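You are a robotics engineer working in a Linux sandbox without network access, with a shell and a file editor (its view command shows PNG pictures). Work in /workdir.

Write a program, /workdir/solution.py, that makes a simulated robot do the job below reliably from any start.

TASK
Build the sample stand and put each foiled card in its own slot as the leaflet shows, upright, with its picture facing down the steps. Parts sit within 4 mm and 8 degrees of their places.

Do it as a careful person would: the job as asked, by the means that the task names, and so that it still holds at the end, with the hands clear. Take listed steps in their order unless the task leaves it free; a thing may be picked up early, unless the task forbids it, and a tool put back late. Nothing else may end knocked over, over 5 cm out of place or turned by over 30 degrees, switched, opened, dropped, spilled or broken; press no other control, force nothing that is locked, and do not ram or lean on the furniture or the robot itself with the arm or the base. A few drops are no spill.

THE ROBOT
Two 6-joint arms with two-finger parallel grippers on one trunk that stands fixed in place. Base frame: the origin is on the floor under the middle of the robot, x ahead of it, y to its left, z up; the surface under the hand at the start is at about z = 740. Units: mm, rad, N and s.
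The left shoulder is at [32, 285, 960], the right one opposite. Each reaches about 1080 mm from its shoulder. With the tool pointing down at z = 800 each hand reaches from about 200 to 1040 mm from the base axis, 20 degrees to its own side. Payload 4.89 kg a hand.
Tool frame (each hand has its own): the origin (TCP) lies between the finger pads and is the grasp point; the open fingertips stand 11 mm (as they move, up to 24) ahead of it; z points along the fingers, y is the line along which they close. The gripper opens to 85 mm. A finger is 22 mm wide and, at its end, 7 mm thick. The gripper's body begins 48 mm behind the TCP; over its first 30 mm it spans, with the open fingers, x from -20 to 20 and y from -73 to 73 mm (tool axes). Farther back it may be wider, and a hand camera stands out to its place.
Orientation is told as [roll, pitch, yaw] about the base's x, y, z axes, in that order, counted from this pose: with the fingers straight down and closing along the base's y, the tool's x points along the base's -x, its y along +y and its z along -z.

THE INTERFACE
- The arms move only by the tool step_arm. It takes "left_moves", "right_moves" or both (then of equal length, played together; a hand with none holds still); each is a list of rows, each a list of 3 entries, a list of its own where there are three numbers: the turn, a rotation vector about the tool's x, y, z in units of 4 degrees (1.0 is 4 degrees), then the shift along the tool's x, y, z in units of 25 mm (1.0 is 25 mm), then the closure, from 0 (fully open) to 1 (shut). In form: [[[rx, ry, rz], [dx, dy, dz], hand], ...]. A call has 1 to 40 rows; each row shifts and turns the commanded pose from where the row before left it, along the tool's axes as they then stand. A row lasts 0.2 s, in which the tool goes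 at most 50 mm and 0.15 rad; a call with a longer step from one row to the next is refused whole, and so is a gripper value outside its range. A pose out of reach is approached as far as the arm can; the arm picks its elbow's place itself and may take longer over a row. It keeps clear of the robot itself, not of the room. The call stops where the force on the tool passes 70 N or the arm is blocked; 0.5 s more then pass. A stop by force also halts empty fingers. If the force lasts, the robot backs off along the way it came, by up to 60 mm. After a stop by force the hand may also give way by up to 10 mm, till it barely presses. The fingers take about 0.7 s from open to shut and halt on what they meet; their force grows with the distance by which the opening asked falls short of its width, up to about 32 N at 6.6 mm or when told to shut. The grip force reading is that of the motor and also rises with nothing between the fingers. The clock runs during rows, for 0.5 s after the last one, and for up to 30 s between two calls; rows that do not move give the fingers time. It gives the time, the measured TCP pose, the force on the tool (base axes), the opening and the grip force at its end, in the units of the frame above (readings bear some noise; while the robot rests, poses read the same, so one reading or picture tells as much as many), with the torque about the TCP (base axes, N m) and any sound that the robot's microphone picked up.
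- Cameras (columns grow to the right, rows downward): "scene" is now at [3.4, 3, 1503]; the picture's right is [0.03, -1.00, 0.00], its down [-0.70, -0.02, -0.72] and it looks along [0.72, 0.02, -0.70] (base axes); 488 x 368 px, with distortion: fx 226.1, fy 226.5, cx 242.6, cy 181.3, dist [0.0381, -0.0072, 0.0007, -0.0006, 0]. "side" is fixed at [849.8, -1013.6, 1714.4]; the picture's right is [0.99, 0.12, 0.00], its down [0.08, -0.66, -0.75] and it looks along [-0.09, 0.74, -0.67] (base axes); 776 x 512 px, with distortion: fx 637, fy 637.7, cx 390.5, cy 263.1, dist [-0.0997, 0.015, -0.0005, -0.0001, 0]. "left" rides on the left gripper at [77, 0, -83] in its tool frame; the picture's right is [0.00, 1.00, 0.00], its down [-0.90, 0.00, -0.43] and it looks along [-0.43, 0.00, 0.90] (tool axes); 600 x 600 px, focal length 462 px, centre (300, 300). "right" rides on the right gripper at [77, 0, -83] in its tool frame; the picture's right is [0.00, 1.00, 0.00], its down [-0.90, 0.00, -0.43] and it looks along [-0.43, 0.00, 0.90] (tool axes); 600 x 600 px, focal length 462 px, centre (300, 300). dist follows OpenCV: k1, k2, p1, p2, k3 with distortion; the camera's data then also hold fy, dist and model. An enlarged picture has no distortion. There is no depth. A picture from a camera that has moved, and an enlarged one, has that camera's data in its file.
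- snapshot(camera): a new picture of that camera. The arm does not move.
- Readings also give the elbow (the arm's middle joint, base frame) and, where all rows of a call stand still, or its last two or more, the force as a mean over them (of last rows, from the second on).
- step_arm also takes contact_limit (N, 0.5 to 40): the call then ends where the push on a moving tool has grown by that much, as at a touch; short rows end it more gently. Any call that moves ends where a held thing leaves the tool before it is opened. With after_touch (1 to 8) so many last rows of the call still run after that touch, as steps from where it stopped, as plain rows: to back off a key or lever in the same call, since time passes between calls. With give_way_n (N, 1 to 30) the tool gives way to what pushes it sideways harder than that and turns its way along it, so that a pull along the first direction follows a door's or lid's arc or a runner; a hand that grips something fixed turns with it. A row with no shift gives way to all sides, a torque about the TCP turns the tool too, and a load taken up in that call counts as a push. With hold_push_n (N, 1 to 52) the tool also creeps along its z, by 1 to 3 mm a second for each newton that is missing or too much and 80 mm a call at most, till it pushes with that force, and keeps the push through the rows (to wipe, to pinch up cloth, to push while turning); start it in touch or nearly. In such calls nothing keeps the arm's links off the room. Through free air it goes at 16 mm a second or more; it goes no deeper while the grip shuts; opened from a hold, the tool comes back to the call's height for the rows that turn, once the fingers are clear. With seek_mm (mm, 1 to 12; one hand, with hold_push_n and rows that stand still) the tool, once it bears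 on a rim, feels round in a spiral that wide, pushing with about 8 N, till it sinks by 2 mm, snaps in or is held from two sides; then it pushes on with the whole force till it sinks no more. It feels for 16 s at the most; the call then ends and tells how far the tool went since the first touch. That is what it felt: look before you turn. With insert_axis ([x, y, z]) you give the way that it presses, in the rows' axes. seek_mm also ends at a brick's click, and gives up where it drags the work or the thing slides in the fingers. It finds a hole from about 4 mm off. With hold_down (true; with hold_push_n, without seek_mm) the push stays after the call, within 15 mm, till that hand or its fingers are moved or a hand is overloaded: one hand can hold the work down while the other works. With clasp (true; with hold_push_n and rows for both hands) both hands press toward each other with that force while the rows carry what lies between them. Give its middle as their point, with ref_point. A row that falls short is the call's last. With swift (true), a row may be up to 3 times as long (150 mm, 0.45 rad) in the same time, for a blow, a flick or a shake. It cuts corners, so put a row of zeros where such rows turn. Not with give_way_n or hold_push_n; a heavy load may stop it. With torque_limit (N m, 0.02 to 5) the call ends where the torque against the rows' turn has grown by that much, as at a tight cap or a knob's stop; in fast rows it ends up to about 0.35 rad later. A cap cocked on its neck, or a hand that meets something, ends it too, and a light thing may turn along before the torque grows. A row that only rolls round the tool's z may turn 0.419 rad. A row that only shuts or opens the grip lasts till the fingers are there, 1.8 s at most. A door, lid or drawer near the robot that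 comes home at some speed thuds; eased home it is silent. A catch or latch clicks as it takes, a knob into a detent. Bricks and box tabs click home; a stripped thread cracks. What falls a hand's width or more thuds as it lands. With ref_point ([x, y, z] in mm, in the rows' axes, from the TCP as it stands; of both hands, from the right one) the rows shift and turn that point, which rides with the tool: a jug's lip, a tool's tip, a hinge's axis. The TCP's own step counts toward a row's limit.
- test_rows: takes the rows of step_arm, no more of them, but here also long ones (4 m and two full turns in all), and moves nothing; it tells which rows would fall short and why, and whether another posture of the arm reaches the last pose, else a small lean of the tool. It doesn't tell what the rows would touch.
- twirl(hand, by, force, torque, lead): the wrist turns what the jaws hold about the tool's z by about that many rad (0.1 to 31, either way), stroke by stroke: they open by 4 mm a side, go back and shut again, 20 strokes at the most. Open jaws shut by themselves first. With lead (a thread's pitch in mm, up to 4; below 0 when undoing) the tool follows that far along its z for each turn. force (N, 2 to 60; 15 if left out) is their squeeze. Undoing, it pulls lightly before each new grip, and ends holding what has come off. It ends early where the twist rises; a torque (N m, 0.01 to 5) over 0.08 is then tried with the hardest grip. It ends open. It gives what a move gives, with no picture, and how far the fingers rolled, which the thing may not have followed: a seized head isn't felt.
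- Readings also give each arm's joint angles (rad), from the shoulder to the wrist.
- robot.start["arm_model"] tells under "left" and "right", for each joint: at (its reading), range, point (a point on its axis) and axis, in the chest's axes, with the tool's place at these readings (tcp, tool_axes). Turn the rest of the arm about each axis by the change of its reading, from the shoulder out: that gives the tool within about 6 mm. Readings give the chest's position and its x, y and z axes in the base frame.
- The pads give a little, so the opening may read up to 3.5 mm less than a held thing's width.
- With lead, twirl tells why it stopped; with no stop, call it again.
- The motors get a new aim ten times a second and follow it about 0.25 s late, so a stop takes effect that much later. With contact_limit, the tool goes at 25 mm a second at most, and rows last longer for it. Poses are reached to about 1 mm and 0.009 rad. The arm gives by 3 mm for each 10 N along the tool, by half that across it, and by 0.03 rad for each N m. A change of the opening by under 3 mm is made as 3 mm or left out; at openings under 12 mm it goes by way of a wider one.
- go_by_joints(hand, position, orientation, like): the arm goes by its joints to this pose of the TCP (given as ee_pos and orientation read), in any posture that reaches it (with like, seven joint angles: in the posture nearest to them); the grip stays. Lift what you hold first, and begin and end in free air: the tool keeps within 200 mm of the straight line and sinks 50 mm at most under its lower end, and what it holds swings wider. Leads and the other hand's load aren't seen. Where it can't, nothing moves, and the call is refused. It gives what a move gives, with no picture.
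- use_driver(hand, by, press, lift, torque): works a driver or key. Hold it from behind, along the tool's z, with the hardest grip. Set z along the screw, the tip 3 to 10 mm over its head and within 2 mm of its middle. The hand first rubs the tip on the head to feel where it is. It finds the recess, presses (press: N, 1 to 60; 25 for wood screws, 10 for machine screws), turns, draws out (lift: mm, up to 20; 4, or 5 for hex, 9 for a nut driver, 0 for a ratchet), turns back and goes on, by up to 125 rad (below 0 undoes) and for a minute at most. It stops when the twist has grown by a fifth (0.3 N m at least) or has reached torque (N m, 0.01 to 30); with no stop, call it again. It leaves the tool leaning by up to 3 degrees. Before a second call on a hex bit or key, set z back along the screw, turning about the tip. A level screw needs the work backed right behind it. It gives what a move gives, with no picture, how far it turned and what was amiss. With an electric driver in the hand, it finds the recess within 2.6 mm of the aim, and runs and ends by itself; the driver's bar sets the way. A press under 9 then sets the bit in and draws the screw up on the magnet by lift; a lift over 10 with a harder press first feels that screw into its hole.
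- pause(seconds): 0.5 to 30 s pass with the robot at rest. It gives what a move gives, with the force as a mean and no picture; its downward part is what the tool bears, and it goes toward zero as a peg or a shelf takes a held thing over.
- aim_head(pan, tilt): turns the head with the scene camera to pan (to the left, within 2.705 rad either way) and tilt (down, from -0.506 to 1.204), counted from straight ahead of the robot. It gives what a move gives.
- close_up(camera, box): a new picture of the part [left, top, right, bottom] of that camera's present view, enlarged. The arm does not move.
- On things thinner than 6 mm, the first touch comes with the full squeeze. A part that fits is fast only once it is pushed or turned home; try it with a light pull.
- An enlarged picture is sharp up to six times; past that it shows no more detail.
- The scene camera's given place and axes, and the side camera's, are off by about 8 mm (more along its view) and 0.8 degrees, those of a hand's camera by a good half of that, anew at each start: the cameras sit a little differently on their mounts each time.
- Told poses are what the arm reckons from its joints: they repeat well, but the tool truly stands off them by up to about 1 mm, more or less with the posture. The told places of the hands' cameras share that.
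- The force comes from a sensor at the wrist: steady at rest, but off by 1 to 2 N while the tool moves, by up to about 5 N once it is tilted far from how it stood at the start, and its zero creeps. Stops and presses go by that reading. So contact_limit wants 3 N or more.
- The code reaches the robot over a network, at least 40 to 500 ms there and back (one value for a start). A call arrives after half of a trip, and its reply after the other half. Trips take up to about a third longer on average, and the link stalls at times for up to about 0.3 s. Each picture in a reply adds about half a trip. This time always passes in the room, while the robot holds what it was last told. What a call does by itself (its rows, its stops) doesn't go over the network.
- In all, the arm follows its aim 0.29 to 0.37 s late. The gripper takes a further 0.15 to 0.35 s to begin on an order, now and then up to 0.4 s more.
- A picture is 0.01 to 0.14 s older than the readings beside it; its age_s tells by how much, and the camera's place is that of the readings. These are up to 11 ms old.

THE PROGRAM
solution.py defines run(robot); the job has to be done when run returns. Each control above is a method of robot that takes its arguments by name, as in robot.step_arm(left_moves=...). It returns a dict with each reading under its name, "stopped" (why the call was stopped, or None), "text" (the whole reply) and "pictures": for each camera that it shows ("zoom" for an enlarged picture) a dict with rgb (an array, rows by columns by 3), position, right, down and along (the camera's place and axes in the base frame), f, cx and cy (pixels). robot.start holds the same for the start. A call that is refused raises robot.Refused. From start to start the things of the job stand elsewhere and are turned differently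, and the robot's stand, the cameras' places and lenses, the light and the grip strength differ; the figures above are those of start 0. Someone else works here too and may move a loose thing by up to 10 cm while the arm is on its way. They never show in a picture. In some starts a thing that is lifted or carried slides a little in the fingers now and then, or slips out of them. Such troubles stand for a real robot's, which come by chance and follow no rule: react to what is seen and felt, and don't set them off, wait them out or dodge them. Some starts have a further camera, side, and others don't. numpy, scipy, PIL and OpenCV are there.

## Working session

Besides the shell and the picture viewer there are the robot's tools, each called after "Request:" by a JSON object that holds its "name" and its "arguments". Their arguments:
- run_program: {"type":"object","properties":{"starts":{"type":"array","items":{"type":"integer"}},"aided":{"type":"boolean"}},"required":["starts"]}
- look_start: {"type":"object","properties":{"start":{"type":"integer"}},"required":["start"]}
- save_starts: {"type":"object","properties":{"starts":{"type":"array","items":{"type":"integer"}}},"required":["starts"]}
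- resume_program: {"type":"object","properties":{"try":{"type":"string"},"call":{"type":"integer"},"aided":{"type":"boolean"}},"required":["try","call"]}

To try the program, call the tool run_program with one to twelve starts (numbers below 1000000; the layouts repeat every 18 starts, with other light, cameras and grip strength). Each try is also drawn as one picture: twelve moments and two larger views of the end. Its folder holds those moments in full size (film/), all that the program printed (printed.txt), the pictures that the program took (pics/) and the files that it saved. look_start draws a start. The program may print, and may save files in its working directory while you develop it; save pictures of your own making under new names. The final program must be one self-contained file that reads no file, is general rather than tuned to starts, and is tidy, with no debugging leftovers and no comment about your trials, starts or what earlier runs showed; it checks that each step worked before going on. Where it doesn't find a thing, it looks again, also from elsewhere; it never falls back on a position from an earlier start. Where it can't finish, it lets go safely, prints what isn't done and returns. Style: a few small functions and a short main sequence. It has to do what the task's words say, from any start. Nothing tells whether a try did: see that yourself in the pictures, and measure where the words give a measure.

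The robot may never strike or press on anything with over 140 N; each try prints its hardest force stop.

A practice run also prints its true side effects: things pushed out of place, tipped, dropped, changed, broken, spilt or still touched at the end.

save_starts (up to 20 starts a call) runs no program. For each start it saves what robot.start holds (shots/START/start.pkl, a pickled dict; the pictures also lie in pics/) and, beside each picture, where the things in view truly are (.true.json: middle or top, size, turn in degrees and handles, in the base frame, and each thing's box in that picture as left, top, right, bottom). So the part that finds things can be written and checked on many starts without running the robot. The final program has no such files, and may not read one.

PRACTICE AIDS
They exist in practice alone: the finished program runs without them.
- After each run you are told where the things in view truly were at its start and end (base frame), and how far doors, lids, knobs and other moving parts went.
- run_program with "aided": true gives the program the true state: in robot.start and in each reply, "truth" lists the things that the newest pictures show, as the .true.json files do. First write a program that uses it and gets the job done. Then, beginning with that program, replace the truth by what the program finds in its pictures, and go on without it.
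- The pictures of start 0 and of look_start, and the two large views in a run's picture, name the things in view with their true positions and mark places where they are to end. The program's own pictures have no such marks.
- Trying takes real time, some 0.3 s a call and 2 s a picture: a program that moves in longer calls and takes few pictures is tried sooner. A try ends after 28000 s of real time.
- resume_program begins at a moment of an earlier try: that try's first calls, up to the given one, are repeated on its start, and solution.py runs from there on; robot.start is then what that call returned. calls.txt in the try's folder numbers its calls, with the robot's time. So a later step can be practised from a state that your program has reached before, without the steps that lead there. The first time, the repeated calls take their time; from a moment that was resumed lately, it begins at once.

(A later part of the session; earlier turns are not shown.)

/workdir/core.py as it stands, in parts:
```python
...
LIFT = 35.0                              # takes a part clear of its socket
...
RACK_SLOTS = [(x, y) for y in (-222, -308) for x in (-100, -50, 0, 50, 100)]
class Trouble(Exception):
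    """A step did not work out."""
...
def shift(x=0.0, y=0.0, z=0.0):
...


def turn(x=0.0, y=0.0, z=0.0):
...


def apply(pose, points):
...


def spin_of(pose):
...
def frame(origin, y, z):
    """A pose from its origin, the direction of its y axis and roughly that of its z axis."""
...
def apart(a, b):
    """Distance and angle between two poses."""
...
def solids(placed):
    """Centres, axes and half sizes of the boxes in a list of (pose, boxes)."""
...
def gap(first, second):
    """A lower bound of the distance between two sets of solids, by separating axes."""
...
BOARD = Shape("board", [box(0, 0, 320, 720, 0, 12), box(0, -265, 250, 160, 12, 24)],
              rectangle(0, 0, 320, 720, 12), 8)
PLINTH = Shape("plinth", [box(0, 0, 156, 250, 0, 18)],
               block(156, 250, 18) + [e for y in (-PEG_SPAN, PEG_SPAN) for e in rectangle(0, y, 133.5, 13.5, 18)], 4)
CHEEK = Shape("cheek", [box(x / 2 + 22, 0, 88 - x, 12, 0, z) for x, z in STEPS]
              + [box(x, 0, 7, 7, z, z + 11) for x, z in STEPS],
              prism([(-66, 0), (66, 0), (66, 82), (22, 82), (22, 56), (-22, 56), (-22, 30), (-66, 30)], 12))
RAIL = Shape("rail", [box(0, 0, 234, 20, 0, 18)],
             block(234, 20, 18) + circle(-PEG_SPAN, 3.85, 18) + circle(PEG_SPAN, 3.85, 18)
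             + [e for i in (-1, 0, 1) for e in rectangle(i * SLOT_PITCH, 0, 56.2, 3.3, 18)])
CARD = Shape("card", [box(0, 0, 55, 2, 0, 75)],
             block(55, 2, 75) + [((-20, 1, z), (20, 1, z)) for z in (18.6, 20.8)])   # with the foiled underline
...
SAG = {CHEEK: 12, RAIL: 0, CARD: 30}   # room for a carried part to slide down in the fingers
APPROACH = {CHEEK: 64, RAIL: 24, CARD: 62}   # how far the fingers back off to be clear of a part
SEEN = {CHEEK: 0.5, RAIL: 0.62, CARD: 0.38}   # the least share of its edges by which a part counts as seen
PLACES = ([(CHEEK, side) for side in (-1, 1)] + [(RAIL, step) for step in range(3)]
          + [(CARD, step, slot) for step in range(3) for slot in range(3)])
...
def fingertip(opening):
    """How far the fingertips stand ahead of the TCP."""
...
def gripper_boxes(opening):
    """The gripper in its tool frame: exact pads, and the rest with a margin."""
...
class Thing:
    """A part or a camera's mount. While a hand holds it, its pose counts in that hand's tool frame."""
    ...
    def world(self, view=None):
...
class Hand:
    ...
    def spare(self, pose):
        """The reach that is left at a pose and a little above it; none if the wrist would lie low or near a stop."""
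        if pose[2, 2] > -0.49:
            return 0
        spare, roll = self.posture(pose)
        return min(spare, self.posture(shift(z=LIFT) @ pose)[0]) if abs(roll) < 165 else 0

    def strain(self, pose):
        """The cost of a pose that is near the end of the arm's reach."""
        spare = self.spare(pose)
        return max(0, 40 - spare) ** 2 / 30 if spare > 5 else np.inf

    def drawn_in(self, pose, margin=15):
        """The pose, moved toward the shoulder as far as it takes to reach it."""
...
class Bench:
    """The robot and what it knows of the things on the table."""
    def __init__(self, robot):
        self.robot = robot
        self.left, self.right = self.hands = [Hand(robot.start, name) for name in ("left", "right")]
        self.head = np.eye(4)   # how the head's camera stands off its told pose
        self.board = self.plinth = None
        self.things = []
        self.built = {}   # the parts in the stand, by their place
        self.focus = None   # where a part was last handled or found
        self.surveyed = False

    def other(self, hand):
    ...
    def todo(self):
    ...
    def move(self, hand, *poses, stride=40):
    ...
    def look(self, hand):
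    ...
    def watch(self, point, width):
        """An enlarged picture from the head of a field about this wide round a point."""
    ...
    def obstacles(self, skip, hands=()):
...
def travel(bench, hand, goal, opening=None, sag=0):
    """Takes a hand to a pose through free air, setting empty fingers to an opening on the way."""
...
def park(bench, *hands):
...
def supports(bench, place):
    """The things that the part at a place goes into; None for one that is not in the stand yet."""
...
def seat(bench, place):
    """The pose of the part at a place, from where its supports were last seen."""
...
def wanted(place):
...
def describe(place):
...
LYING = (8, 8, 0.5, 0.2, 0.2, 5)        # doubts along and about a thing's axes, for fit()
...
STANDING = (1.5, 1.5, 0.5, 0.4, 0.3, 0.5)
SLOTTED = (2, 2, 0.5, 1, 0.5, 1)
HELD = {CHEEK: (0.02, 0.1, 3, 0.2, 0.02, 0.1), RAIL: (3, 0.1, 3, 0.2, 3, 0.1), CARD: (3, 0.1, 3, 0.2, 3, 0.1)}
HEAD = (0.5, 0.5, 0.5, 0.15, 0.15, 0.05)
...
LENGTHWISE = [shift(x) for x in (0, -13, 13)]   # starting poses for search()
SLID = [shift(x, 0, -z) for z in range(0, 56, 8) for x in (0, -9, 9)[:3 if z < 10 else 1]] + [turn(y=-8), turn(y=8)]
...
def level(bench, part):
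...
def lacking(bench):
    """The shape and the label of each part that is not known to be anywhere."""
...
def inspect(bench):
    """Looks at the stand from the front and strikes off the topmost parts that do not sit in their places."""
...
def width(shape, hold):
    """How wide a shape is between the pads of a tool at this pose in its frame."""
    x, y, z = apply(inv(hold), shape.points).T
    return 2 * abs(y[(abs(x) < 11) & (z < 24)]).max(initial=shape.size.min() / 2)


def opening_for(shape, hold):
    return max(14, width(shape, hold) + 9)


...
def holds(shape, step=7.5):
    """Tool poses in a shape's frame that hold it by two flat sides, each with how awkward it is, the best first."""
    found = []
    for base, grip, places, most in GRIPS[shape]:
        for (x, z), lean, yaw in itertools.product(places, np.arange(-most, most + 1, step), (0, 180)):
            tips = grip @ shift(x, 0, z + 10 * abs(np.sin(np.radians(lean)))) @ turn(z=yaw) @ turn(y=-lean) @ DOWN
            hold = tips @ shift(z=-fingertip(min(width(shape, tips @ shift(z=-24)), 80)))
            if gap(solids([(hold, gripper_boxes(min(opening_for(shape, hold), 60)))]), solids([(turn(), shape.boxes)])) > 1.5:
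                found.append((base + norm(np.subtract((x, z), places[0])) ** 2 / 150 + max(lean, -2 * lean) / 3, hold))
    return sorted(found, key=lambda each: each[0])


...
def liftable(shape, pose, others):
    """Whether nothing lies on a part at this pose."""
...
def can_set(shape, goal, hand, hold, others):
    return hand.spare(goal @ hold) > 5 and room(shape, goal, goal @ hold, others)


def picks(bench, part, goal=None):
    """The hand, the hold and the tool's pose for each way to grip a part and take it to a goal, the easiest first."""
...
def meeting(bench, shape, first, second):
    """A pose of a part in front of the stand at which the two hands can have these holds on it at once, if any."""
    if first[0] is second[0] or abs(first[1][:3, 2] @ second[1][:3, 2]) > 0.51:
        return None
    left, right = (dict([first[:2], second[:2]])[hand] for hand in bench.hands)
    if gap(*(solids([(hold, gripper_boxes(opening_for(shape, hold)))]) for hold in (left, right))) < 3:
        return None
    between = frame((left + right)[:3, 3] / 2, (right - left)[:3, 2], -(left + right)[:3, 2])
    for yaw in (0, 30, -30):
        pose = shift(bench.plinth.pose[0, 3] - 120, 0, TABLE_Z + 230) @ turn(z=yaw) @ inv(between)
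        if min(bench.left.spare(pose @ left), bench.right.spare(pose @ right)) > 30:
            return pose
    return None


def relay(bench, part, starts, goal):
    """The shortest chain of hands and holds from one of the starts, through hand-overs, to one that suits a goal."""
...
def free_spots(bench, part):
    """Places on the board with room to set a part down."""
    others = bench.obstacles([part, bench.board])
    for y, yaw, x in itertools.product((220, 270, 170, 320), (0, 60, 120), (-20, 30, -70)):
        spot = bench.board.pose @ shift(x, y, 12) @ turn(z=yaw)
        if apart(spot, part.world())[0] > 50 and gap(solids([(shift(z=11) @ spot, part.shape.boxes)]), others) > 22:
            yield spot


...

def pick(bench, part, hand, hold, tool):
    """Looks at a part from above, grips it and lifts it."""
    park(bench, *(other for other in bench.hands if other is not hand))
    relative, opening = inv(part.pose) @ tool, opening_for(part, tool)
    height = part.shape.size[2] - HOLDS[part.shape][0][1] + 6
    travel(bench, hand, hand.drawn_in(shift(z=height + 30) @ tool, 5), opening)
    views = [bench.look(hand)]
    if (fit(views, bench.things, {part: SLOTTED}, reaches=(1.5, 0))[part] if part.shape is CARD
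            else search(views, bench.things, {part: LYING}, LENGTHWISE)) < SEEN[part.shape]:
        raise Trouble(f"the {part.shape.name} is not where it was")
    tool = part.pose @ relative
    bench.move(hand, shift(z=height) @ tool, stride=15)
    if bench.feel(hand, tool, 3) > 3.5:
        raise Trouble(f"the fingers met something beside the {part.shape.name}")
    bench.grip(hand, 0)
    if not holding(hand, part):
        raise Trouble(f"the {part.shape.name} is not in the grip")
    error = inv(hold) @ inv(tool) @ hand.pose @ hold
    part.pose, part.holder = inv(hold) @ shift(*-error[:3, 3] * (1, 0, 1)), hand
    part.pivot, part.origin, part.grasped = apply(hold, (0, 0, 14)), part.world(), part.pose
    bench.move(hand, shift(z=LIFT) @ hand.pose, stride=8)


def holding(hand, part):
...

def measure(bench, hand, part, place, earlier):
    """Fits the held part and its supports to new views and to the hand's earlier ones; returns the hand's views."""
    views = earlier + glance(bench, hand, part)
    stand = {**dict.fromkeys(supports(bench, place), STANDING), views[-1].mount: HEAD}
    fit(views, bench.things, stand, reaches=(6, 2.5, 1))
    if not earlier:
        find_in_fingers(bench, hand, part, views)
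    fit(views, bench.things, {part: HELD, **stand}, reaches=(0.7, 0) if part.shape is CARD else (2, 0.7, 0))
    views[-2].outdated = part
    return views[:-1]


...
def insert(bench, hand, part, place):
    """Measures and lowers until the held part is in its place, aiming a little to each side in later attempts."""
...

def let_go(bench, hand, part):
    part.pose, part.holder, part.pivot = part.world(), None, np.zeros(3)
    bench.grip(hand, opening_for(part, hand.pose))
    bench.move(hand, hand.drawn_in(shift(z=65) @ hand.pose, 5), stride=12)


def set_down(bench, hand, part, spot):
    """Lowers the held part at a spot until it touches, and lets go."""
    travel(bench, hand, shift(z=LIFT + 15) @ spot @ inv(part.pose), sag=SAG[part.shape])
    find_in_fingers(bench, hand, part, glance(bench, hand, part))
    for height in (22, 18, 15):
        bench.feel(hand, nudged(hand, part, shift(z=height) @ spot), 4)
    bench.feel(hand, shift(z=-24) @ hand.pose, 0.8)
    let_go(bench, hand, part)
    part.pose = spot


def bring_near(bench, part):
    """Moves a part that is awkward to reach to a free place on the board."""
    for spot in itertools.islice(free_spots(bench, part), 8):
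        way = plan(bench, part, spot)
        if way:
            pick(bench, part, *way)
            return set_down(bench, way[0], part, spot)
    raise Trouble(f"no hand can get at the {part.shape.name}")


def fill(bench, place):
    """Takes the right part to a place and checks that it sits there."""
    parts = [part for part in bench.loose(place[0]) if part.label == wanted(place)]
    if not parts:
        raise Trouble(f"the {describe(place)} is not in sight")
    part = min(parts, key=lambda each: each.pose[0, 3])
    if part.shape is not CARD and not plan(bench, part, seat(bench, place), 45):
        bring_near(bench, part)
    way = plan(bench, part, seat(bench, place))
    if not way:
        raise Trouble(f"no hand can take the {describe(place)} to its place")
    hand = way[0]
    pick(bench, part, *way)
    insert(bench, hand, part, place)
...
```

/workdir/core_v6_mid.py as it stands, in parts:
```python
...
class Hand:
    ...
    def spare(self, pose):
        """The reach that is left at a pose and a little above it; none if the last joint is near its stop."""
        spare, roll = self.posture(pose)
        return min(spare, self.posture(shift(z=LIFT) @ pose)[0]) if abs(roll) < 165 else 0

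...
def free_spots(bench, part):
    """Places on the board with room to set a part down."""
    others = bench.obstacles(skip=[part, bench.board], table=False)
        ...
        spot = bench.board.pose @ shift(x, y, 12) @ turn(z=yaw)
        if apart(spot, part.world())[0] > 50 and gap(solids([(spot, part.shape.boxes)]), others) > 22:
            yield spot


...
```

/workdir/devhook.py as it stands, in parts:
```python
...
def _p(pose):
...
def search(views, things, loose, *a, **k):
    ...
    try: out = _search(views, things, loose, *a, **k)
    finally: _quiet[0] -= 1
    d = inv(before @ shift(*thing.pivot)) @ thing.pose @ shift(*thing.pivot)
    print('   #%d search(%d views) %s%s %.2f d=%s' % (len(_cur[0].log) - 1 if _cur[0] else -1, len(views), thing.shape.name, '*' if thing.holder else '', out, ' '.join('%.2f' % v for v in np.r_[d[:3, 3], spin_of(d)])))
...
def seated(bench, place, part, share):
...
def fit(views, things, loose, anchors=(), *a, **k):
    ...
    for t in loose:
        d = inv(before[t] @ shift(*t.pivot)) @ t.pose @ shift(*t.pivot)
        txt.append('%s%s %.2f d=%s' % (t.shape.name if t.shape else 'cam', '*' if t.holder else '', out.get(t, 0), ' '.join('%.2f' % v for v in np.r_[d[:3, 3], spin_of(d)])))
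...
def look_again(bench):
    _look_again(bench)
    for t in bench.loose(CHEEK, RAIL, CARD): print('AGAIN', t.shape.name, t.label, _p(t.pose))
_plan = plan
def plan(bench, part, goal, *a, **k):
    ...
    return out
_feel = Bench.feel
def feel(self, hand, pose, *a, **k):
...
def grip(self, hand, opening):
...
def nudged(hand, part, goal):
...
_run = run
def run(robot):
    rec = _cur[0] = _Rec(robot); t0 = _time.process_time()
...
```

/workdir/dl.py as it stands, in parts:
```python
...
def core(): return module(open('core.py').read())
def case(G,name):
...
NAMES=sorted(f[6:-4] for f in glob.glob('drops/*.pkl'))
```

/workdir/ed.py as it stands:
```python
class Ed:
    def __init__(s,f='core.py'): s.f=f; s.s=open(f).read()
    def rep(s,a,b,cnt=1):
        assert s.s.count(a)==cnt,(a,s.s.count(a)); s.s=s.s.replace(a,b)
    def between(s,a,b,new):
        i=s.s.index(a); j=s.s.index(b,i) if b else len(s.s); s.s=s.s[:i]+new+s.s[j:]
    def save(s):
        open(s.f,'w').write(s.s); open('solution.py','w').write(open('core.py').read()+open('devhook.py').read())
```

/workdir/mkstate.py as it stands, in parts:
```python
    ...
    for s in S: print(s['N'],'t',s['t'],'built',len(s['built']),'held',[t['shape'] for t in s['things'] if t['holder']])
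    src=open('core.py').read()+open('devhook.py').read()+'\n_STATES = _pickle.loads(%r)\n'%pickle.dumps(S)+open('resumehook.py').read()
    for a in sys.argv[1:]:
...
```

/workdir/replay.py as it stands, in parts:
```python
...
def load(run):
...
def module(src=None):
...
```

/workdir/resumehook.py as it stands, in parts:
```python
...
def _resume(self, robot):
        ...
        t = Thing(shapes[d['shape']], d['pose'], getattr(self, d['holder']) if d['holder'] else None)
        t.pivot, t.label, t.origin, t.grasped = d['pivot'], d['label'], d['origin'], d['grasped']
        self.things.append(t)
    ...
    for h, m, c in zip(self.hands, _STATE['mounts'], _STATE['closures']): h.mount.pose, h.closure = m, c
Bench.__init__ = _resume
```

```bash
cd /workdir && cat > e2.py <<'E'
from ed import Ed
e=Ed()
e.rep('''    others = bench.obstacles([part, bench.board])
''','''    others = solids([(t.pose, t.shape.boxes) for t in bench.things if t not in (part, bench.board)])
''')
e.rep('gap(solids([(shift(z=11) @ spot, part.shape.boxes)]), others) > 22','gap(solids([(spot, part.shape.boxes)]), others) > 22')
e.rep('''PLACES = ([(CHEEK, side)''','''SEEN_HELD = {CHEEK: 0.35, RAIL: 0.6, CARD: 0.45}
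PLACES = ([(CHEEK, side)''')
e.between('def pick(bench, part, hand, hold, tool):','def measure(','''def holding(hand, shape, hold):
    return -1.5 < hand.opening - width(shape, hold) < 3


def grasp(bench, part, hand, hold, tool):
    """Brings the open fingers round a part and shuts them on it."""
    bench.move(hand, tool @ shift(z=-APPROACH[part.shape]), stride=15)
    if bench.feel(hand, tool, 3) > 3.5:
        raise Trouble(f"the fingers met something beside the {part.shape.name}")
    bench.grip(hand, 0)
    if not holding(hand, part.shape, hold):
        raise Trouble(f"the {part.shape.name} is not in the grip")
    error = inv(hand.pose) @ tool
    part.pose = part.grasped = shift(*error[:3, 3] * (1, 0, 1)) @ turn(y=spin_of(error)[1]) @ inv(hold)
    part.holder = hand


def pick(bench, part, hand, hold, tool):
    """Looks at a part from close by, grips it and lifts it."""
    park(bench, bench.other(hand))
    relative, bench.focus = inv(part.pose) @ tool, part.pose[:2, 3]
    travel(bench, hand, hand.drawn_in(tool @ shift(z=-APPROACH[part.shape] - 30), 5), opening_for(part.shape, relative))
    views = [bench.look(hand)]
    if (search(views, bench.things, {part: LYING}, LENGTHWISE) if level(bench, part) and part.shape is not CARD
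            else fit(views, bench.things, {part: SLOTTED}, reaches=(1.5, 0))[part]) < SEEN[part.shape]:
        raise Trouble(f"the {part.shape.name} is not where it was")
    grasp(bench, part, hand, hold, part.pose @ relative)
    part.origin = part.world()
    bench.move(hand, shift(z=LIFT) @ hand.pose, stride=8)


def glance(bench, hand, part):
    return [bench.look(hand), bench.watch(part.world()[:3, 3], 330)]


def find_in_fingers(bench, part, views):
    """Finds how far a held part has slid or turned since it was gripped; tells whether it is seen there."""
    hand, part.pose = part.holder, part.grasped
    if not holding(hand, part.shape, inv(part.grasped)):
        raise Trouble(f"the {part.shape.name} has left the fingers")
    part.pivot = inv(part.world()) @ frame(apply(hand.pose, (0, 0, 14)), hand.pose[:3, 1], (0, 0, 1))
    if search(views, bench.things, {part: np.multiply(HELD[part.shape], (1, 0.1) * 3)}, SLID, (8, 3, 0)) > SEEN_HELD[part.shape]:
        return True
    part.pose = part.grasped
    return False


def hand_over(bench, part, taker, hold):
    """Passes a held part to the other hand, unless it has slid too far for that hold."""
    giver, back = part.holder, shift(z=-APPROACH[part.shape] - 30)
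    pose = meeting(bench, part.shape, (giver, inv(part.pose)), (taker, hold))
    travel(bench, giver, pose @ inv(part.pose))
    travel(bench, taker, pose @ hold @ back, opening_for(part.shape, hold))
    if not find_in_fingers(bench, part, [bench.look(taker)] + glance(bench, giver, part)):
        raise Trouble(f"the {part.shape.name} is not seen in the fingers")
    if meeting(bench, part.shape, (giver, inv(part.pose)), (taker, hold)) is not None:
        grasp(bench, part, taker, hold, part.world() @ hold)
        bench.grip(giver, giver.opening + 12)
        bench.move(giver, giver.pose @ back, stride=12)
    park(bench, bench.other(part.holder))


def pass_on(bench, part, goal):
    """Passes a held part from hand to hand until one holds it so that it can be set at a goal."""
    for _ in range(6):
        now = part.holder, inv(part.pose)
        if can_set(part.shape, goal, *now, bench.obstacles([part])):
            return
        chain = relay(bench, part, [now], goal)
        if not chain:
            break
        hand_over(bench, part, *chain[1])
    raise Trouble(f"the {part.shape.name} cannot be turned upright")


def fetch(bench, part, goals):
    """Gets a part into a hand that can set it at one of the goals, and returns that goal; None if there is no way."""
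    for goal in goals:
        for way in picks(bench, part, goal):
            pick(bench, part, *way[1:])
            return goal
    starts = [way[1:] for way in itertools.islice(picks(bench, part), 30)]
    for goal in goals if starts else ():
        chain = relay(bench, part, starts, goal)
        if chain:
            pick(bench, part, *chain[0])
            pass_on(bench, part, goal)
            return goal
    return None


''')
e.rep('''    if not earlier:
        find_in_fingers(bench, hand, part, views)
    fit(views, bench.things, {part: HELD, **stand}''','''    if not earlier and not find_in_fingers(bench, part, views):
        raise Trouble(f"the {part.shape.name} is not seen in the fingers")
    fit(views, bench.things, {part: HELD[part.shape], **stand}''')
e.between('def let_go(bench, hand, part):','def run(robot):','''def let_go(bench, hand, part):
    opening = opening_for(part.shape, inv(part.grasped))
    part.pose, part.holder, part.pivot = part.world(), None, np.eye(4)
    bench.grip(hand, opening)
    bench.move(hand, hand.drawn_in(shift(z=65) @ hand.pose, 5), stride=12)


def set_down(bench, part, spot):
    """Lowers a held part at a spot until it touches, and lets go."""
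    hand = part.holder
    travel(bench, hand, shift(z=LIFT + 15) @ spot @ inv(part.pose), sag=SAG[part.shape])
    find_in_fingers(bench, part, glance(bench, hand, part))
    for height in (22, 18, 15):
        bench.feel(hand, nudged(hand, part, shift(z=height) @ spot), 4)
    bench.feel(hand, shift(z=-24) @ hand.pose, 0.8)
    let_go(bench, hand, part)
    part.pose, bench.focus = spot, spot[:2, 3]


def put_away(bench, part):
    """Sets a held part down where it was picked up or, if the hand cannot, as it hangs on a free part of the board."""
    spot = part.origin
    if not can_set(part.shape, spot, part.holder, inv(part.pose), bench.obstacles([part])):
        points = apply(part.world(), part.shape.points)
        place = next(free_spots(bench, part), spot)[:3, 3]
        spot = shift(*place - (*points.mean(0)[:2], points[:, 2].min())) @ part.world()
    set_down(bench, part, spot)


def seat_part(bench, part, place):
    """Puts a held part into its place, lets go and checks that it sits there."""
    hand = part.holder
    insert(bench, hand, part, place)
    let_go(bench, hand, part)
    views, bench.focus = glance(bench, hand, part), part.pose[:2, 3]
    loose = {**dict.fromkeys([part] + supports(bench, place), STANDING), views[-1].mount: HEAD}
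    shares = fit(views, bench.things, loose, reaches=(2.5, 1, 0))
    if not seated(bench, place, part, shares[part]):
        raise Trouble(f"the {describe(place)} does not sit right")
    bench.built[place] = part


def fill(bench, place):
    """Takes the right part to a place; tells whether there was a way. Wood that lies badly is first set down better."""
    parts, goal = [part for part in bench.loose(place[0]) if part.label == wanted(place)], seat(bench, place)
    for part in sorted(parts, key=lambda each: (level(bench, each), each.pose[0, 3])):
        if not all(liftable(part.shape, pose, bench.obstacles([part])) for pose in (part.pose, goal)):
            continue
        if part.shape is not CARD and not (level(bench, part) and next(picks(bench, part, goal), [np.inf])[0] < 45):
            spot = fetch(bench, part, list(itertools.islice(free_spots(bench, part), 8)))
            if spot is not None:
                set_down(bench, part, spot)
        if fetch(bench, part, [goal]) is not None:
            seat_part(bench, part, place)
            return True
    return False


def retreat(bench):
    """Frees both hands and parks them."""
    for part in [t for t in bench.things if t.holder and not holding(t.holder, t.shape, inv(t.grasped))]:
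        bench.focus = part.world()[:2, 3]
        part.pose, part.holder, part.pivot = part.origin, None, np.eye(4)
    held = [t for t in bench.things if t.holder]
    for hand in bench.hands:
        if not any(t.holder is hand for t in held) and apart(hand.pose, hand.home)[0] > 20:
            if hand.closure == 1:
                bench.grip(hand, hand.opening + 10)
            bench.move(hand, hand.drawn_in(hand.pose @ shift(z=-70), 5), stride=12)
            park(bench, hand)
    for part in held:
        bench.move(part.holder, part.holder.drawn_in(shift(z=LIFT) @ part.holder.pose, 5), stride=8)
        put_away(bench, part)
    park(bench, *bench.hands)


def build(bench):
    """Fills the places in the leaflet's order, as far as the parts can be had, and checks the finished stand."""
    (look_again if bench.surveyed else survey)(bench)
    while todo := bench.todo():
        if not any(fill(bench, place) for place in todo if place[0] is todo[0][0]):
            raise Trouble(f"the {describe(todo[0])} is not in sight or out of reach")
    inspect(bench)
    if bench.todo():
        raise Trouble(f"the {describe(bench.todo()[0])} is not in its place")


''')
e.rep("        self.focus = None   # where a part was last handled or found","        self.focus = np.array([800, 0])   # where a part was last handled or found")
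e.save()
d=Ed('devhook.py')
d.rep("d = inv(before @ shift(*thing.pivot)) @ thing.pose @ shift(*thing.pivot)","d = inv(before @ thing.pivot) @ thing.pose @ thing.pivot")
d.rep("d = inv(before[t] @ shift(*t.pivot)) @ t.pose @ shift(*t.pivot)","d = inv(before[t] @ t.pivot) @ t.pose @ t.pivot")
d.between("_plan = plan","_feel = Bench.feel",'''def _h(hold): return 'tips %s dir %s' % (np.round(apply(hold, (0, 0, 24))), hold[:3, 2])
_pick = pick
def pick(bench, part, hand, hold, tool):
    print('PLAN', part.shape.name, part.label, part.pose[:3, 3], hand.name, 'tool z', tool[:3, 2], 'x', tool[:3, 0], _h(hold), 'spare %.0f' % hand.spare(tool))
    _pick(bench, part, hand, hold, tool)
_hand_over = hand_over
def hand_over(bench, part, taker, hold):
    print('HANDOVER from', _h(inv(part.pose)), 'to', taker.name, _h(hold))
    _hand_over(bench, part, taker, hold)
''')
d.rep("for t in bench.loose(CHEEK, RAIL, CARD): print('AGAIN', t.shape.name, t.label, _p(t.pose))","for t in bench.loose(CHEEK, RAIL, CARD): print('AGAIN', t.shape.name, t.label, apply(t.pose, t.shape.middle), 'normal', t.pose[:3, 1], 'up', t.pose[:3, 2])\n    print('AGAIN lacking', [l or s.name for s, l in lacking(bench)], 'built', len(bench.built))")
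d.save()
r=Ed('resumehook.py')
r.rep("t.pivot, t.label, t.origin, t.grasped = d['pivot'],","t.pivot, t.label, t.origin, t.grasped = d['pivot'] if d['pivot'].ndim == 2 else np.eye(4),")
r.save()
E
python3 e2.py; cat > tplan.py <<'E'
"""plans the whole job on the true layouts, without the robot"""
from replay import *
import json,time
G=module();globals().update(G)
for i in map(int,sys.argv[1:]):
    st=pickle.load(open(f'shots/{i}/start.pkl','rb'))
    th={(t['name'],tuple(t['centre'])):t for f in glob.glob(f'shots/{i}/pics/*.true.json') for t in json.load(open(f))['things']}
    class R: start=st
    b=Bench(R)
    ch=sorted(k[1] for k in th if 'cheek' in k[0]);B=shift(ch[0][0]+83,ch[0][1]-330,740)
    b.board=Thing(BOARD,B);b.plinth=Thing(PLINTH,B@shift(10,-20,12));b.things=[b.board,b.plinth]+[Thing(CHEEK,shift(*c[:2],752)) for c in ch]
    for k,t in th.items():
        if 'rail' in k[0]: b.things.append(Thing(RAIL,shift(*k[1][:2],752)@turn(z=t['yaw']) if t['tilt']<5 else shift(973,140.1,748.5)@turn(z=-83.56)@turn(y=2.36)@turn(x=-19)))
    labs=[('black','wreath'),('black','flower'),('blue','wreath'),('blue','star'),('cream','wreath'),('blue','flower'),('cream','flower'),('black','star'),('cream','star')]
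    for (x,y),l in zip(RACK_SLOTS,labs):
        c=Thing(CARD,B@shift(x,y,12)@turn(z=90));c.label=l;b.things.append(c)
    out=[];t0=time.time()
    def pk(bench,part,hand,hold,tool):
        lean=np.degrees(np.arcsin(-hold[2,0]));cross=np.degrees(np.arcsin(abs(tool[2,1])));tip=apply(hold,(0,0,24))
        out.append('%s%+.0f%s%s(%d)'%(hand.name[0],lean,'x%.0f'%cross if cross>1 else '','@%.0f'%tip[0] if part.shape is RAIL else '^%.0f,%.0f'%(tip[0],tip[2]) if part.shape is CARD and (tip[2]>27 or abs(tip[0])>1) else '',hand.spare(tool)))
        part.pose=part.grasped=inv(hold);part.holder=hand
    def sd(bench,part,spot): out.append('[stage %s]'%(spot[:2,3],));part.pose=spot;part.holder=None
    def sp(bench,part,place): part.pose=seat(bench,place);part.holder=None;bench.built[place]=part
    def ho(bench,part,taker,hold): out.append('HO');part.pose=part.grasped=inv(hold);part.holder=taker
    G.update(pick=pk,set_down=sd,seat_part=sp,hand_over=ho)
    for place in PLACES:
        if not fill(b,place): out.append('FAIL');break
    print(i,B[:2,3],' '.join(out),'%.0fs'%(time.time()-t0))
E
python3 tplan.py $(seq 0 17) 2>&1 | cut -c1-220
```

```text
0 [803. -25.] l+23(339) l+0(73) l+0@0(149) l+8@-0(191) r+23@0(74) r+0(219) r+0(106) r+0(252) r+0(170) r+0(57) r+0(269) r+23(173) r+8(211) r+0(120) 8s
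1 [803.  25.] l+15(315) l+0(78) l+0@0(199) l+0@0(166) l+15@-0(222) r+0(211) r+0(94) r+0(237) r+15(172) r+0(46) r+0(260) r+30(173) r+23(217) r+8(118) 7s
2 [853. -25.] l+38(340) l+8(59) l+8@-0(174) l+23@-0(205) r+38@0(72) r+0(170) r+0(57) r+0(203) r+23(126) r+30(27) r+0(219) r+45^0,45(128) r+38^0,34(178) r+30(75) 6s
3 [803. -25.] l+23(339) l+0(73) l+0@0(206) l+8@-0(191) r+23@0(37) r+0(219) r+0(106) r+0(252) r+0(170) r+0(57) r+0(269) r+23(173) r+8(211) r+0(120) 7s
4 [803.  75.] l+8(283) l+0(81) l+0@0(173) l+0@0(165) l+0@30(182) r+8(208) r+0(79) l+0(60) r+23(172) r+8(42) r+0(248) l-15(25) l-7(45) r+15(117) 7s
5 [803. -25.] l+23(339) l+0(73) l+0@0(141) r+15@0(50) l+23@-0(157) r+0(219) r+0(106) r+0(252) r+0(170) r+0(57) r+0(269) r+23(173) r+8(211) r+0(120) 7s
6 [803. -75.] r+23(36) l+0(65) l+0@0(142) r+15@0(81) r+23@0(51) r+0(224) r+0(115) r+0(263) r+0(174) r+0(66) r+0(273) r+15(173) r+0(214) r+0(124) 7s
7 [803. -25.] l+23(339) l+0(73) l+0@0(212) l+8@-0(191) r+23@0(74) r+0(219) r+0(106) r+0(252) r+0(170) r+0(57) r+0(269) r+23(173) r+8(211) r+0(120) 7s
8 [803. -25.] l+23(339) l+0(73) l+45@0(26) [stage [783. 295.]] l+0@0(187) r+0@0(223) l+23@-0(239) r+0(219) r+0(106) r+0(252) r+0(170) r+0(57) r+0(269) r+23(173) r+8(211) r+0(120) 7s
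9 [803. -25.] l+23(339) l+0(73) l+0@0(156) l+8@-0(175) r+23@0(74) r+0(219) r+0(106) r+0(252) r+0(170) r+0(57) r+0(269) r+23(174) r+8(211) r+0(120) 7s
10 [853. -75.] r+38(37) l+8(51) r+0@0(199) l+38@-0(235) r+30@0(46) r+0(174) r+0(66) r+0(214) r+15(124) r+15(24) r+0(224) r+38^0,34(126) r+30(177) r+15(74) 5s
11 [803.  25.] l+15(315) l+0(78) l+0@0(196) l+0@0(166) r+30x10@30(28) r+0(211) r+0(94) r+0(237) r+15(172) r+0(46) r+0(260) r+30(173) r+23(217) r+8(118) 6s
12 [853. -75.] r+38(37) l+8(51) l+15@-0(248) r+23@0(32) r+23@0(65) r+0(174) r+0(66) r+0(214) r+15(124) r+15(24) r+0(224) r+38^0,34(126) r+30(177) r+15(74) 6s
13 [853. -25.] l+38(340) l+8(59) l+8@-0(193) r+23@0(35) r+38@0(32) r+0(169) r+0(57) r+0(203) r+23(126) r+30(27) r+0(219) r+45^0,45(128) r+38^0,34(178) r+30(75) 5s
14 [853. -25.] l+38(340) l+8(59) r+0@0(69) l+23@-0(205) r+8x20@-60(5) [stage [833. 195.]] r+38@0(43) r+0(170) r+0(57) r+0(203) r+23(126) r+30(27) r+0(219) r+45^0,45(128) r+38^0,34(178) r+30(75) 4s
15 [803. -75.] r+23(36) l+0(65) l+0@0(142) r+15@0(47) r+0@-30(49) r+0(224) r+0(115) r+0(263) r+0(174) r+0(66) r+0(273) r+15(173) r+0(214) r+0(124) 4s
16 [803. -25.] l+23(339) l+0(73) l+0@0(156) l+8@-0(175) r+23@0(74) r+0(219) r+0(106) r+0(252) r+0(170) r+0(57) r+0(269) r+23(173) r+8(211) r+0(120) 5s
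17 [803. -25.] l+23(339) l+0(73) l+0@0(182) l+8@-0(201) r+23@0(37) r+0(219) r+0(106) r+0(252) r+0(170) r+0(57) r+0(269) r+23(173) r+8(211) r+0(120) 6s
```

```bash
cd /workdir && cat > tplan2.py <<'E'
"""plans the rest of the job on the drop cases, without the robot"""
from dl import *
import time
G=core();globals().update({k:v for k,v in G.items() if not k.startswith('__')})
np.set_printoptions(precision=2,suppress=True,linewidth=150)
SH={s.name:s for s in (BOARD,PLINTH,CHEEK,RAIL,CARD)}
def load(name):
    b,V,d=case(G,name);F=pickle.load(open(f'found/{name}.pkl','rb'))
    if d['shape'] is not CARD:
        b.things=[t for t in b.things if t not in b.loose(CHEEK,RAIL)]
        F=[f for f in F if f[0] in('cheek','rail') and all(apart(f[1],t.pose)[0]>3 for t in b.built.values())]
    for n,p,l in F:
        t=Thing(SH[n],p);t.label=l;b.things.append(t)
    return b,d
def H(hold): 
    tip=apply(hold,(0,0,24));return '(%.0f,%.0f,%.0f d%.1f,%.1f,%.1f)'%(*tip,*hold[:3,2])
out=[]
def pk(bench,part,hand,hold,tool):
    odd=hold[2,2]>-0.7 or tool[2,2]>-0.7 or not level(bench,part) or apply(hold,(0,0,24))[2]>40
    out.append('%s:%s'%(part.shape.name[:2],hand.name[0])+(H(hold)+'tilt%.0f'%np.degrees(np.arccos(-tool[2,2])) if odd else ''))
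    part.pose=part.grasped=inv(hold);part.holder=hand
def sd(bench,part,spot): out.append('[stage %.0f %.0f]'%tuple(spot[:2,3]));part.pose=spot;part.holder=None
def sp(bench,part,place): part.pose=seat(bench,place);part.holder=None;bench.built[place]=part;out.append('|')
def ho(bench,part,taker,hold): out.append('HO'+taker.name[0]+H(hold));part.pose=part.grasped=inv(hold);part.holder=taker
G.update(pick=pk,set_down=sd,seat_part=sp,hand_over=ho)
if __name__=='__main__':
  for name in [n for n in NAMES if len(sys.argv)<2 or any(n.startswith(a) for a in sys.argv[1:])]:
    b,d=load(name);out.clear();t0=time.time()
    try:
      while todo:=b.todo():
        if todo[0][0] is CARD and d['shape'] is not CARD: break
        if not any(fill(b,p) for p in todo if p[0] is todo[0][0]): out.append('LEFT '+str([describe(p) for p in todo[:3]]));break
    except Trouble as t: out.append('TROUBLE '+str(t))
    print(name,' '.join(out),'%.0fs'%(time.time()-t0),flush=True)
E
(timeout 560 python3 tplan2.py 013 014 015 > /tmp/a.txt 2>&1 &  timeout 560 python3 tplan2.py 016 017 018 019 020 > /tmp/b.txt 2>&1; wait); cat /tmp/a.txt /tmp/b.txt
```

```text
013_0 ca:r(0,0,58 d0.0,0.0,-1.0)tilt1 | ca:r | ca:r | ca:r | ca:r | ca:r | ca:r | ca:r | ca:r | 3s
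013_1 ca:r(0,0,58 d0.0,0.0,-1.0)tilt0 | ca:r | ca:r | ca:r | ca:r | ca:r | ca:r | ca:r | LEFT ['blue star card of step 1'] 4s
013_2 ca:r(0,0,58 d0.0,0.0,-1.0)tilt0 | ca:r(-0,0,21 d-0.3,0.0,-1.0)tilt36 | ca:r | ca:r | ca:r | ca:r | ca:r | ca:r | LEFT ['blue star card of step 1'] 3s
014_0 ca:r(-18,0,68 d1.0,0.0,0.1)tilt7 HOl(-0,0,39 d-0.1,0.0,-1.0) | ca:r | ca:r | ca:r | ca:r | ca:r | 4s
014_1 ca:r(18,0,18 d-1.0,0.0,-0.3)tilt15 HOl(0,0,19 d0.0,0.0,-1.0) | ca:r(-0,0,20 d-0.1,0.0,-1.0)tilt59 | ca:r | ca:r | ca:r | ca:r | 4s
014_2 ca:r(-18,0,18 d1.0,0.0,-0.3)tilt15 HOl(0,0,19 d0.0,0.0,-1.0) | ca:r(-0,0,20 d-0.1,0.0,-1.0)tilt59 | ca:r(0,0,21 d0.3,0.0,-1.0)tilt35 | ca:r | ca:r | ca:r | 4s
015_0 ca:r(18,0,62 d-0.4,0.0,-0.9)tilt25 | ca:r | ca:r | ca:r | ca:r | 3s
015_1 ca:r | LEFT ['cream wreath card of step 2', 'blue flower card of step 2', 'blue wreath card of step 3'] 1s
016_0 ca:r(0,0,35 d0.7,0.0,-0.7)tilt45 | ca:r | ca:r | 2s
016_1 ca:r(0,0,35 d0.7,0.0,-0.7)tilt45 | ca:r | LEFT ['black flower card of step 3'] 1s
016_2 ca:r(0,0,35 d0.7,0.0,-0.7)tilt45 | LEFT ['black flower card of step 3', 'cream star card of step 3'] 0s
core:186: RuntimeWarning: invalid value encountered in sqrt
017_0 ch:r(44,-5,64 d-0.0,-0.8,-0.6)tilt57 HOl(10,0,30 d0.6,0.0,-0.8) [stage 783 145] ch:r | ch:l | ra:l | ra:l | ra:l | 4s
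017_1 ch:r(44,-5,64 d-0.0,-0.8,-0.6)tilt57 HOl(10,0,30 d0.6,0.0,-0.8) [stage 783 145] ch:r | ch:l | ra:l | ra:l | ra:r | 3s
018_0 ra:l(0,0,3 d0.0,0.0,-1.0)tilt0 [stage 833 195] ra:l | ra:r | ra:l | 3s
018_1 ra:r(0,-2,9 d0.4,-0.9,-0.0)tilt25 HOl(30,0,3 d0.0,0.0,-1.0) [stage 833 145] ra:l | ra:l | ra:l | 3s
018_2 ra:l(30,0,3 d0.0,0.0,-1.0)tilt9 [stage 783 295] ra:l | ra:r(30,5,9 d-0.1,1.0,-0.0)tilt13 HOl(0,0,5 d0.3,0.0,-1.0) [stage 833 145] ra:l | ra:r | 5s
019_0 ch:r(44,-4,62 d-0.0,-0.6,-0.8)tilt53 | ch:l | ra:l | ra:r | ra:l | 4s
019_1 ch:r(44,-5,64 d-0.0,-0.8,-0.6)tilt37 HOl(10,0,30 d0.6,0.0,-0.8) [stage 783 295] ch:l | LEFT ['left cheek', 'rail of step 1', 'rail of step 2'] 1s
020_0 ra:l(0,0,3 d0.0,0.0,-1.0)tilt0 [stage 783 345] ra:l | ra:l | ra:l | 3s
```

```bash
cd /workdir && cat > e3.py <<'E'
from ed import Ed
e=Ed()
e.rep('''; none if the wrist would lie low or near a stop."""
        if pose[2, 2] > -0.49:
            return 0
''','''; none if the last joint is near its stop."""
''')
e.rep('''        """The cost of a pose that is near the end of the arm's reach."""
        spare = self.spare(pose)
''','''        """The cost of working at a pose near the end of the arm's reach; endless if the wrist would lie too low."""
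        spare = self.spare(pose) if pose[2, 2] < -0.64 else 0
''')
e.rep("return hand.spare(goal @ hold) > 5 and room","return hand.strain(goal @ hold) < np.inf and room")
e.rep("(z < 24)","(z < 21)")
e.rep("    return max(14, width(shape, hold) + 9)","    return np.clip(width(shape, hold) + 9, 14, 85)")
e.rep("fingertip(min(width(shape, tips @ shift(z=-24)), 80))","fingertip(min(width(shape, tips @ shift(z=-21)), 85))")
e.rep("gripper_boxes(min(opening_for(shape, hold), 60))","gripper_boxes(opening_for(shape, hold))")
e.between("    for y, yaw, x in itertools.product((220","\n\n# -----",'''    for margin, y, yaw, x in itertools.product((22, 12), (220, 270, 170, 330, 245, 195, 295), (0, 60, 120), (-20, 30, -80, 80)):
        spot = shift(x, y, 12) @ turn(z=yaw)
        if ((abs(apply(spot, part.shape.points)[:, :2]) < BOARD.size[:2] / 2).all()
                and gap(solids([(bench.board.pose @ spot, part.shape.boxes)]), others) > margin):
            yield bench.board.pose @ spot
''')
e.save()
r=Ed('resumehook.py')
r.rep("Bench.__init__ = _resume","    self.focus = max(self.hands, key=lambda h: apart(h.pose, h.home)[0]).pose[:2, 3]\nBench.__init__ = _resume")
r.save()
E
python3 e3.py; (timeout 560 python3 tplan2.py 013 014 015 016 > /tmp/a.txt 2>&1 &  timeout 560 python3 tplan2.py 017 018 019 020 > /tmp/b.txt 2>&1; wait); cat /tmp/a.txt /tmp/b.txt; grep -H DROP runs/01[3-9]*/printed.txt runs/020*/printed.txt; head -5 runs/014*/calls.txt; sed -n '210,216p' runs/014*/calls.txt | cut -c1-150
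```

```text
013_0 ca:r(0,0,58 d0.0,0.0,-1.0)tilt1 | ca:r | ca:r | ca:r | ca:r | ca:r | ca:r | ca:r | ca:r | 3s
013_1 ca:r(0,0,58 d0.0,0.0,-1.0)tilt0 | ca:r | ca:r | ca:r | ca:r | ca:r | ca:r | ca:r | LEFT ['blue star card of step 1'] 2s
013_2 ca:r(0,0,58 d0.0,0.0,-1.0)tilt0 | ca:r(-0,0,21 d-0.3,0.0,-1.0)tilt36 | ca:r | ca:r | ca:r | ca:r | ca:r | ca:r | LEFT ['blue star card of step 1'] 3s
014_0 ca:r(-18,0,68 d1.0,0.0,0.1)tilt7 HOl(-0,0,39 d-0.1,0.0,-1.0) | ca:r | ca:r | ca:r | ca:r | ca:r | 4s
014_1 ca:r(18,0,18 d-1.0,0.0,-0.3)tilt15 HOl(0,0,19 d0.0,0.0,-1.0) | ca:r(-18,0,37 d-0.4,0.0,-0.9)tilt44 | ca:r | ca:r | ca:r | ca:r | 4s
014_2 ca:r(-18,0,18 d1.0,0.0,-0.3)tilt15 HOl(0,0,19 d0.0,0.0,-1.0) | ca:r(-18,0,37 d-0.4,0.0,-0.9)tilt44 | ca:r(0,0,21 d0.3,0.0,-1.0)tilt35 | ca:r | ca:r | ca:r | 2s
015_0 ca:r(18,0,62 d-0.4,0.0,-0.9)tilt25 | ca:r | ca:r | ca:r | ca:r | 1s
015_1 ca:r | LEFT ['cream wreath card of step 2', 'blue flower card of step 2', 'blue wreath card of step 3'] 0s
016_0 ca:r(0,0,35 d0.7,0.0,-0.7)tilt45 | ca:r | ca:r | 1s
016_1 ca:r(0,0,35 d0.7,0.0,-0.7)tilt45 | ca:r | LEFT ['black flower card of step 3'] 0s
016_2 ca:r(0,0,35 d0.7,0.0,-0.7)tilt45 | LEFT ['black flower card of step 3', 'cream star card of step 3'] 0s
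017_0 ch:r(44,1,67 d-0.0,-1.0,-0.3)tilt35 HOl(48,0,56 d0.1,0.0,-1.0) [stage 783 145] ch:r | ch:l | ra:l | ra:l | ra:l | 4s
017_1 ch:r(44,1,67 d-0.0,-1.0,-0.3)tilt35 HOl(48,0,56 d0.1,0.0,-1.0) [stage 783 145] ch:r | ch:l | ra:l | ra:l | ra:r | 3s
018_0 ra:l(0,0,3 d0.0,0.0,-1.0)tilt0 [stage 783 195] ra:l | ra:r | ra:l | 2s
018_1 ra:r(0,-2,9 d0.4,-0.9,-0.0)tilt25 HOl(30,0,3 d0.0,0.0,-1.0) [stage 833 145] ra:l | ra:l | ra:l | 3s
018_2 ra:l(30,0,3 d0.0,0.0,-1.0)tilt9 [stage 783 305] ra:l | ra:r(30,5,9 d-0.1,1.0,-0.0)tilt13 HOl(0,0,5 d0.3,0.0,-1.0) [stage 833 145] ra:l | ra:r | 3s
019_0 ch:r(44,1,67 d-0.0,-1.0,-0.3)tilt15 HOl(48,0,56 d0.1,0.0,-1.0) [stage 723 305] ch:l | ch:l | ra:l | ra:r | ra:l | 5s
019_1 ch:r(44,1,67 d-0.0,-1.0,-0.3)tilt15 HOl(48,0,56 d0.1,0.0,-1.0) [stage 783 305] ch:l | LEFT ['left cheek', 'rail of step 1', 'rail of step 2'] 1s
020_0 ra:l(0,0,3 d0.0,0.0,-1.0)tilt0 [stage 783 345] ra:l | ra:l | ra:l | 2s
runs/013_start2021/printed.txt:DROP cream flower card of step 1 row 10 at [ 770.72 -163.45  863.86] call 8
runs/013_start2021/printed.txt:DROP blue star card of step 1 row 10 at [768.92 -85.09 863.24] call 26
runs/013_start2021/printed.txt:DROP black wreath card of step 1 row 2 at [ 703.79 -173.29  863.79] call 44
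runs/014_start2019/printed.txt:DROP black star card of step 2 row 7 at [ 808.48 -134.52  887.84] call 8
runs/014_start2019/printed.txt:DROP cream wreath card of step 2 row 11 at [813.02 -84.06 888.61] call 26
runs/014_start2019/printed.txt:DROP blue flower card of step 2 row 3 at [ 743.79 -264.82  889.37] call 44
runs/015_start2022/printed.txt:DROP cream wreath card of step 2 row 6 at [ 812.79 -228.6   888.97] call 8
runs/015_start2022/printed.txt:DROP blue flower card of step 2 row 6 at [ 785.78 -244.92  889.27] call 26
runs/016_start2018/printed.txt:DROP blue wreath card of step 3 row 10 at [ 907.59 -105.58  915.75] call 8
runs/016_start2018/printed.txt:DROP black flower card of step 3 row 4 at [ 892.24 -247.99  915.61] call 26
runs/016_start2018/printed.txt:DROP cream star card of step 3 row 4 at [ 905.42 -254.33  915.52] call 44
runs/017_start2019/printed.txt:DROP right cheek row 4 at [741.04 134.94 814.46] call 8
runs/017_start2019/printed.txt:DROP left cheek row 1 at [852.38 231.65 816.31] call 26
runs/018_start2021/printed.txt:DROP rail of step 1 row 5 at [769.86 185.99 841.51] call 8
runs/018_start2021/printed.txt:DROP rail of step 2 row 4 at [807.91  49.75 867.82] call 26
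runs/018_start2021/printed.txt:DROP rail of step 3 row 8 at [874.09  83.34 893.85] call 45
runs/019_start2023/printed.txt:DROP right cheek row 9 at [756.9   -7.46 815.8 ] call 8
runs/019_start2023/printed.txt:DROP left cheek row 3 at [822.76 169.26 815.38] call 27
runs/020_start2020/printed.txt:DROP rail of step 1 row 5 at [786.94 189.47 841.91] call 8
1 3.6 s step_arm
2 5.9 s step_arm
3 6.0 s close_up
4 10.9 s step_arm
5 11.0 s snapshot
210 412.3 s step_arm
211 415.1 s step_arm
212 416.4 s step_arm
213 423.0 s step_arm
214 423.1 s snapshot
215 427.4 s step_arm
216 427.4 s snapshot
```

```bash
cd /workdir && cat > tdbg.py <<'E'
from tplan2 import *
b,d=load('019_1')
print(fill(b,b.todo()[0]),out)
part=b.loose(CHEEK)[0];goal=seat(b,b.todo()[0]);O=b.obstacles([part])
print(part.pose,[liftable(CHEEK,p,O) for p in (part.pose,goal)])
print(len(list(free_spots(b,part))),[(round(c),h.name,H(hold)) for c,h,hold,t in itertools.islice(picks(b,part),10)])
for t in b.things: print(t.shape.name,(inv(b.board.pose)@t.pose)[:3,3], gap(solids([(part.pose,part.shape.boxes)]),solids([(t.pose,t.shape.boxes)])))
E
python3 tdbg.py | head -24
```

```text
True ['ch:r(44,1,67 d-0.0,-1.0,-0.3)tilt15', 'HOl(48,0,56 d0.1,0.0,-1.0)', '[stage 783 305]', 'ch:l', '|']
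[[  1.    -0.01   0.01 855.19]
 [  0.01  -0.23  -0.97 233.57]
 [  0.01   0.97  -0.23 776.98]
 [  0.     0.     0.     1.  ]] [True, True]
12 []
board [0. 0. 0.] 0.5041308543661813
plinth [ 10.38 -19.34  12.18] 61.81331199560381
card [  -0.46 -221.82   12.53] 361.9533815186086
card [ -50.9  -221.91   12.75] 362.75228875714
card [ 100.82 -221.78   12.05] 361.89883458103265
card [-101.32 -222.19   12.6 ] 361.95930558836847
card [-100.78 -308.03   12.85] 448.94835787495543
card [  51.43 -308.01   12.26] 448.43281824365255
card [  50.36 -221.57   11.61] 361.9566740632744
card [ -48.97 -308.4    12.87] 449.0934456658124
card [  -0.19 -307.87   11.64] 447.30865182682203
rail [ -0.22 264.45  12.67] -0.9037876764904738
rail [ -0.32 153.93  12.71] 3.7318335772862987
rail [-75.28 209.27  12.61] 2.6557169249282637
cheek [ 52.34 258.47  37.29] 0.0
cheek [  10.49 -124.33   20.29] 285.8132418719873
```

```bash
cd /workdir && cat > e4.py <<'E'
from ed import Ed
e=Ed()
e.rep('''                 (100, shift(44) @ turn(z=90), [(-3, 58), (3, 58)], 180)],''','''                 (100, shift(44) @ turn(z=90), [(-3, 58), (3, 58)], 180),
                 *((100, shift(z=28) @ turn(x=roll), [(-17, -3)], 45) for roll in (90, -90))],''')
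e.save()
E
python3 e4.py; timeout 500 python3 tplan2.py 017 019; cat > exp_two.py <<'E'
class _End(BaseException): pass
_seat_part = seat_part; _N = [0]
def seat_part(bench, part, place):
    _seat_part(bench, part, place); _N[0] += 1
    if _N[0] >= 2: park(bench, *bench.hands); raise _End
_run2 = run
def run(robot):
    try: _run2(robot)
    except _End: pass
E
python3 mkstate.py 014_start2019:212 017_start2019:34 018_start2021:99 exp_two.py
```

```text
017_0 ch:r(-17,-8,28 d0.0,-1.0,-0.0)tilt20 HOl(44,-3,56 d0.0,0.0,-1.0) [stage 783 145] ch:r | ch:l | ra:l | ra:l | ra:l | 5s
017_1 ch:r(-17,-8,28 d0.0,-1.0,-0.0)tilt20 HOl(44,-3,56 d0.0,0.0,-1.0) [stage 783 145] ch:r | ch:l | ra:l | ra:l | ra:r | 5s
019_0 ch:r(-17,-8,28 d0.0,-1.0,-0.0)tilt0 HOl(44,-3,56 d0.0,0.0,-1.0) [stage 723 305] ch:l | ch:l | ra:l | ra:r | ra:l | 4s
019_1 ch:r(-17,-8,28 d0.0,-1.0,-0.0)tilt0 HOl(44,-3,56 d0.0,0.0,-1.0) [stage 783 305] ch:l | LEFT ['left cheek', 'rail of step 1', 'rail of step 2'] 2s
212 t 416.4 built 8 held []
34 t 104.2 built 0 held []
99 t 222.7 built 2 held []
```

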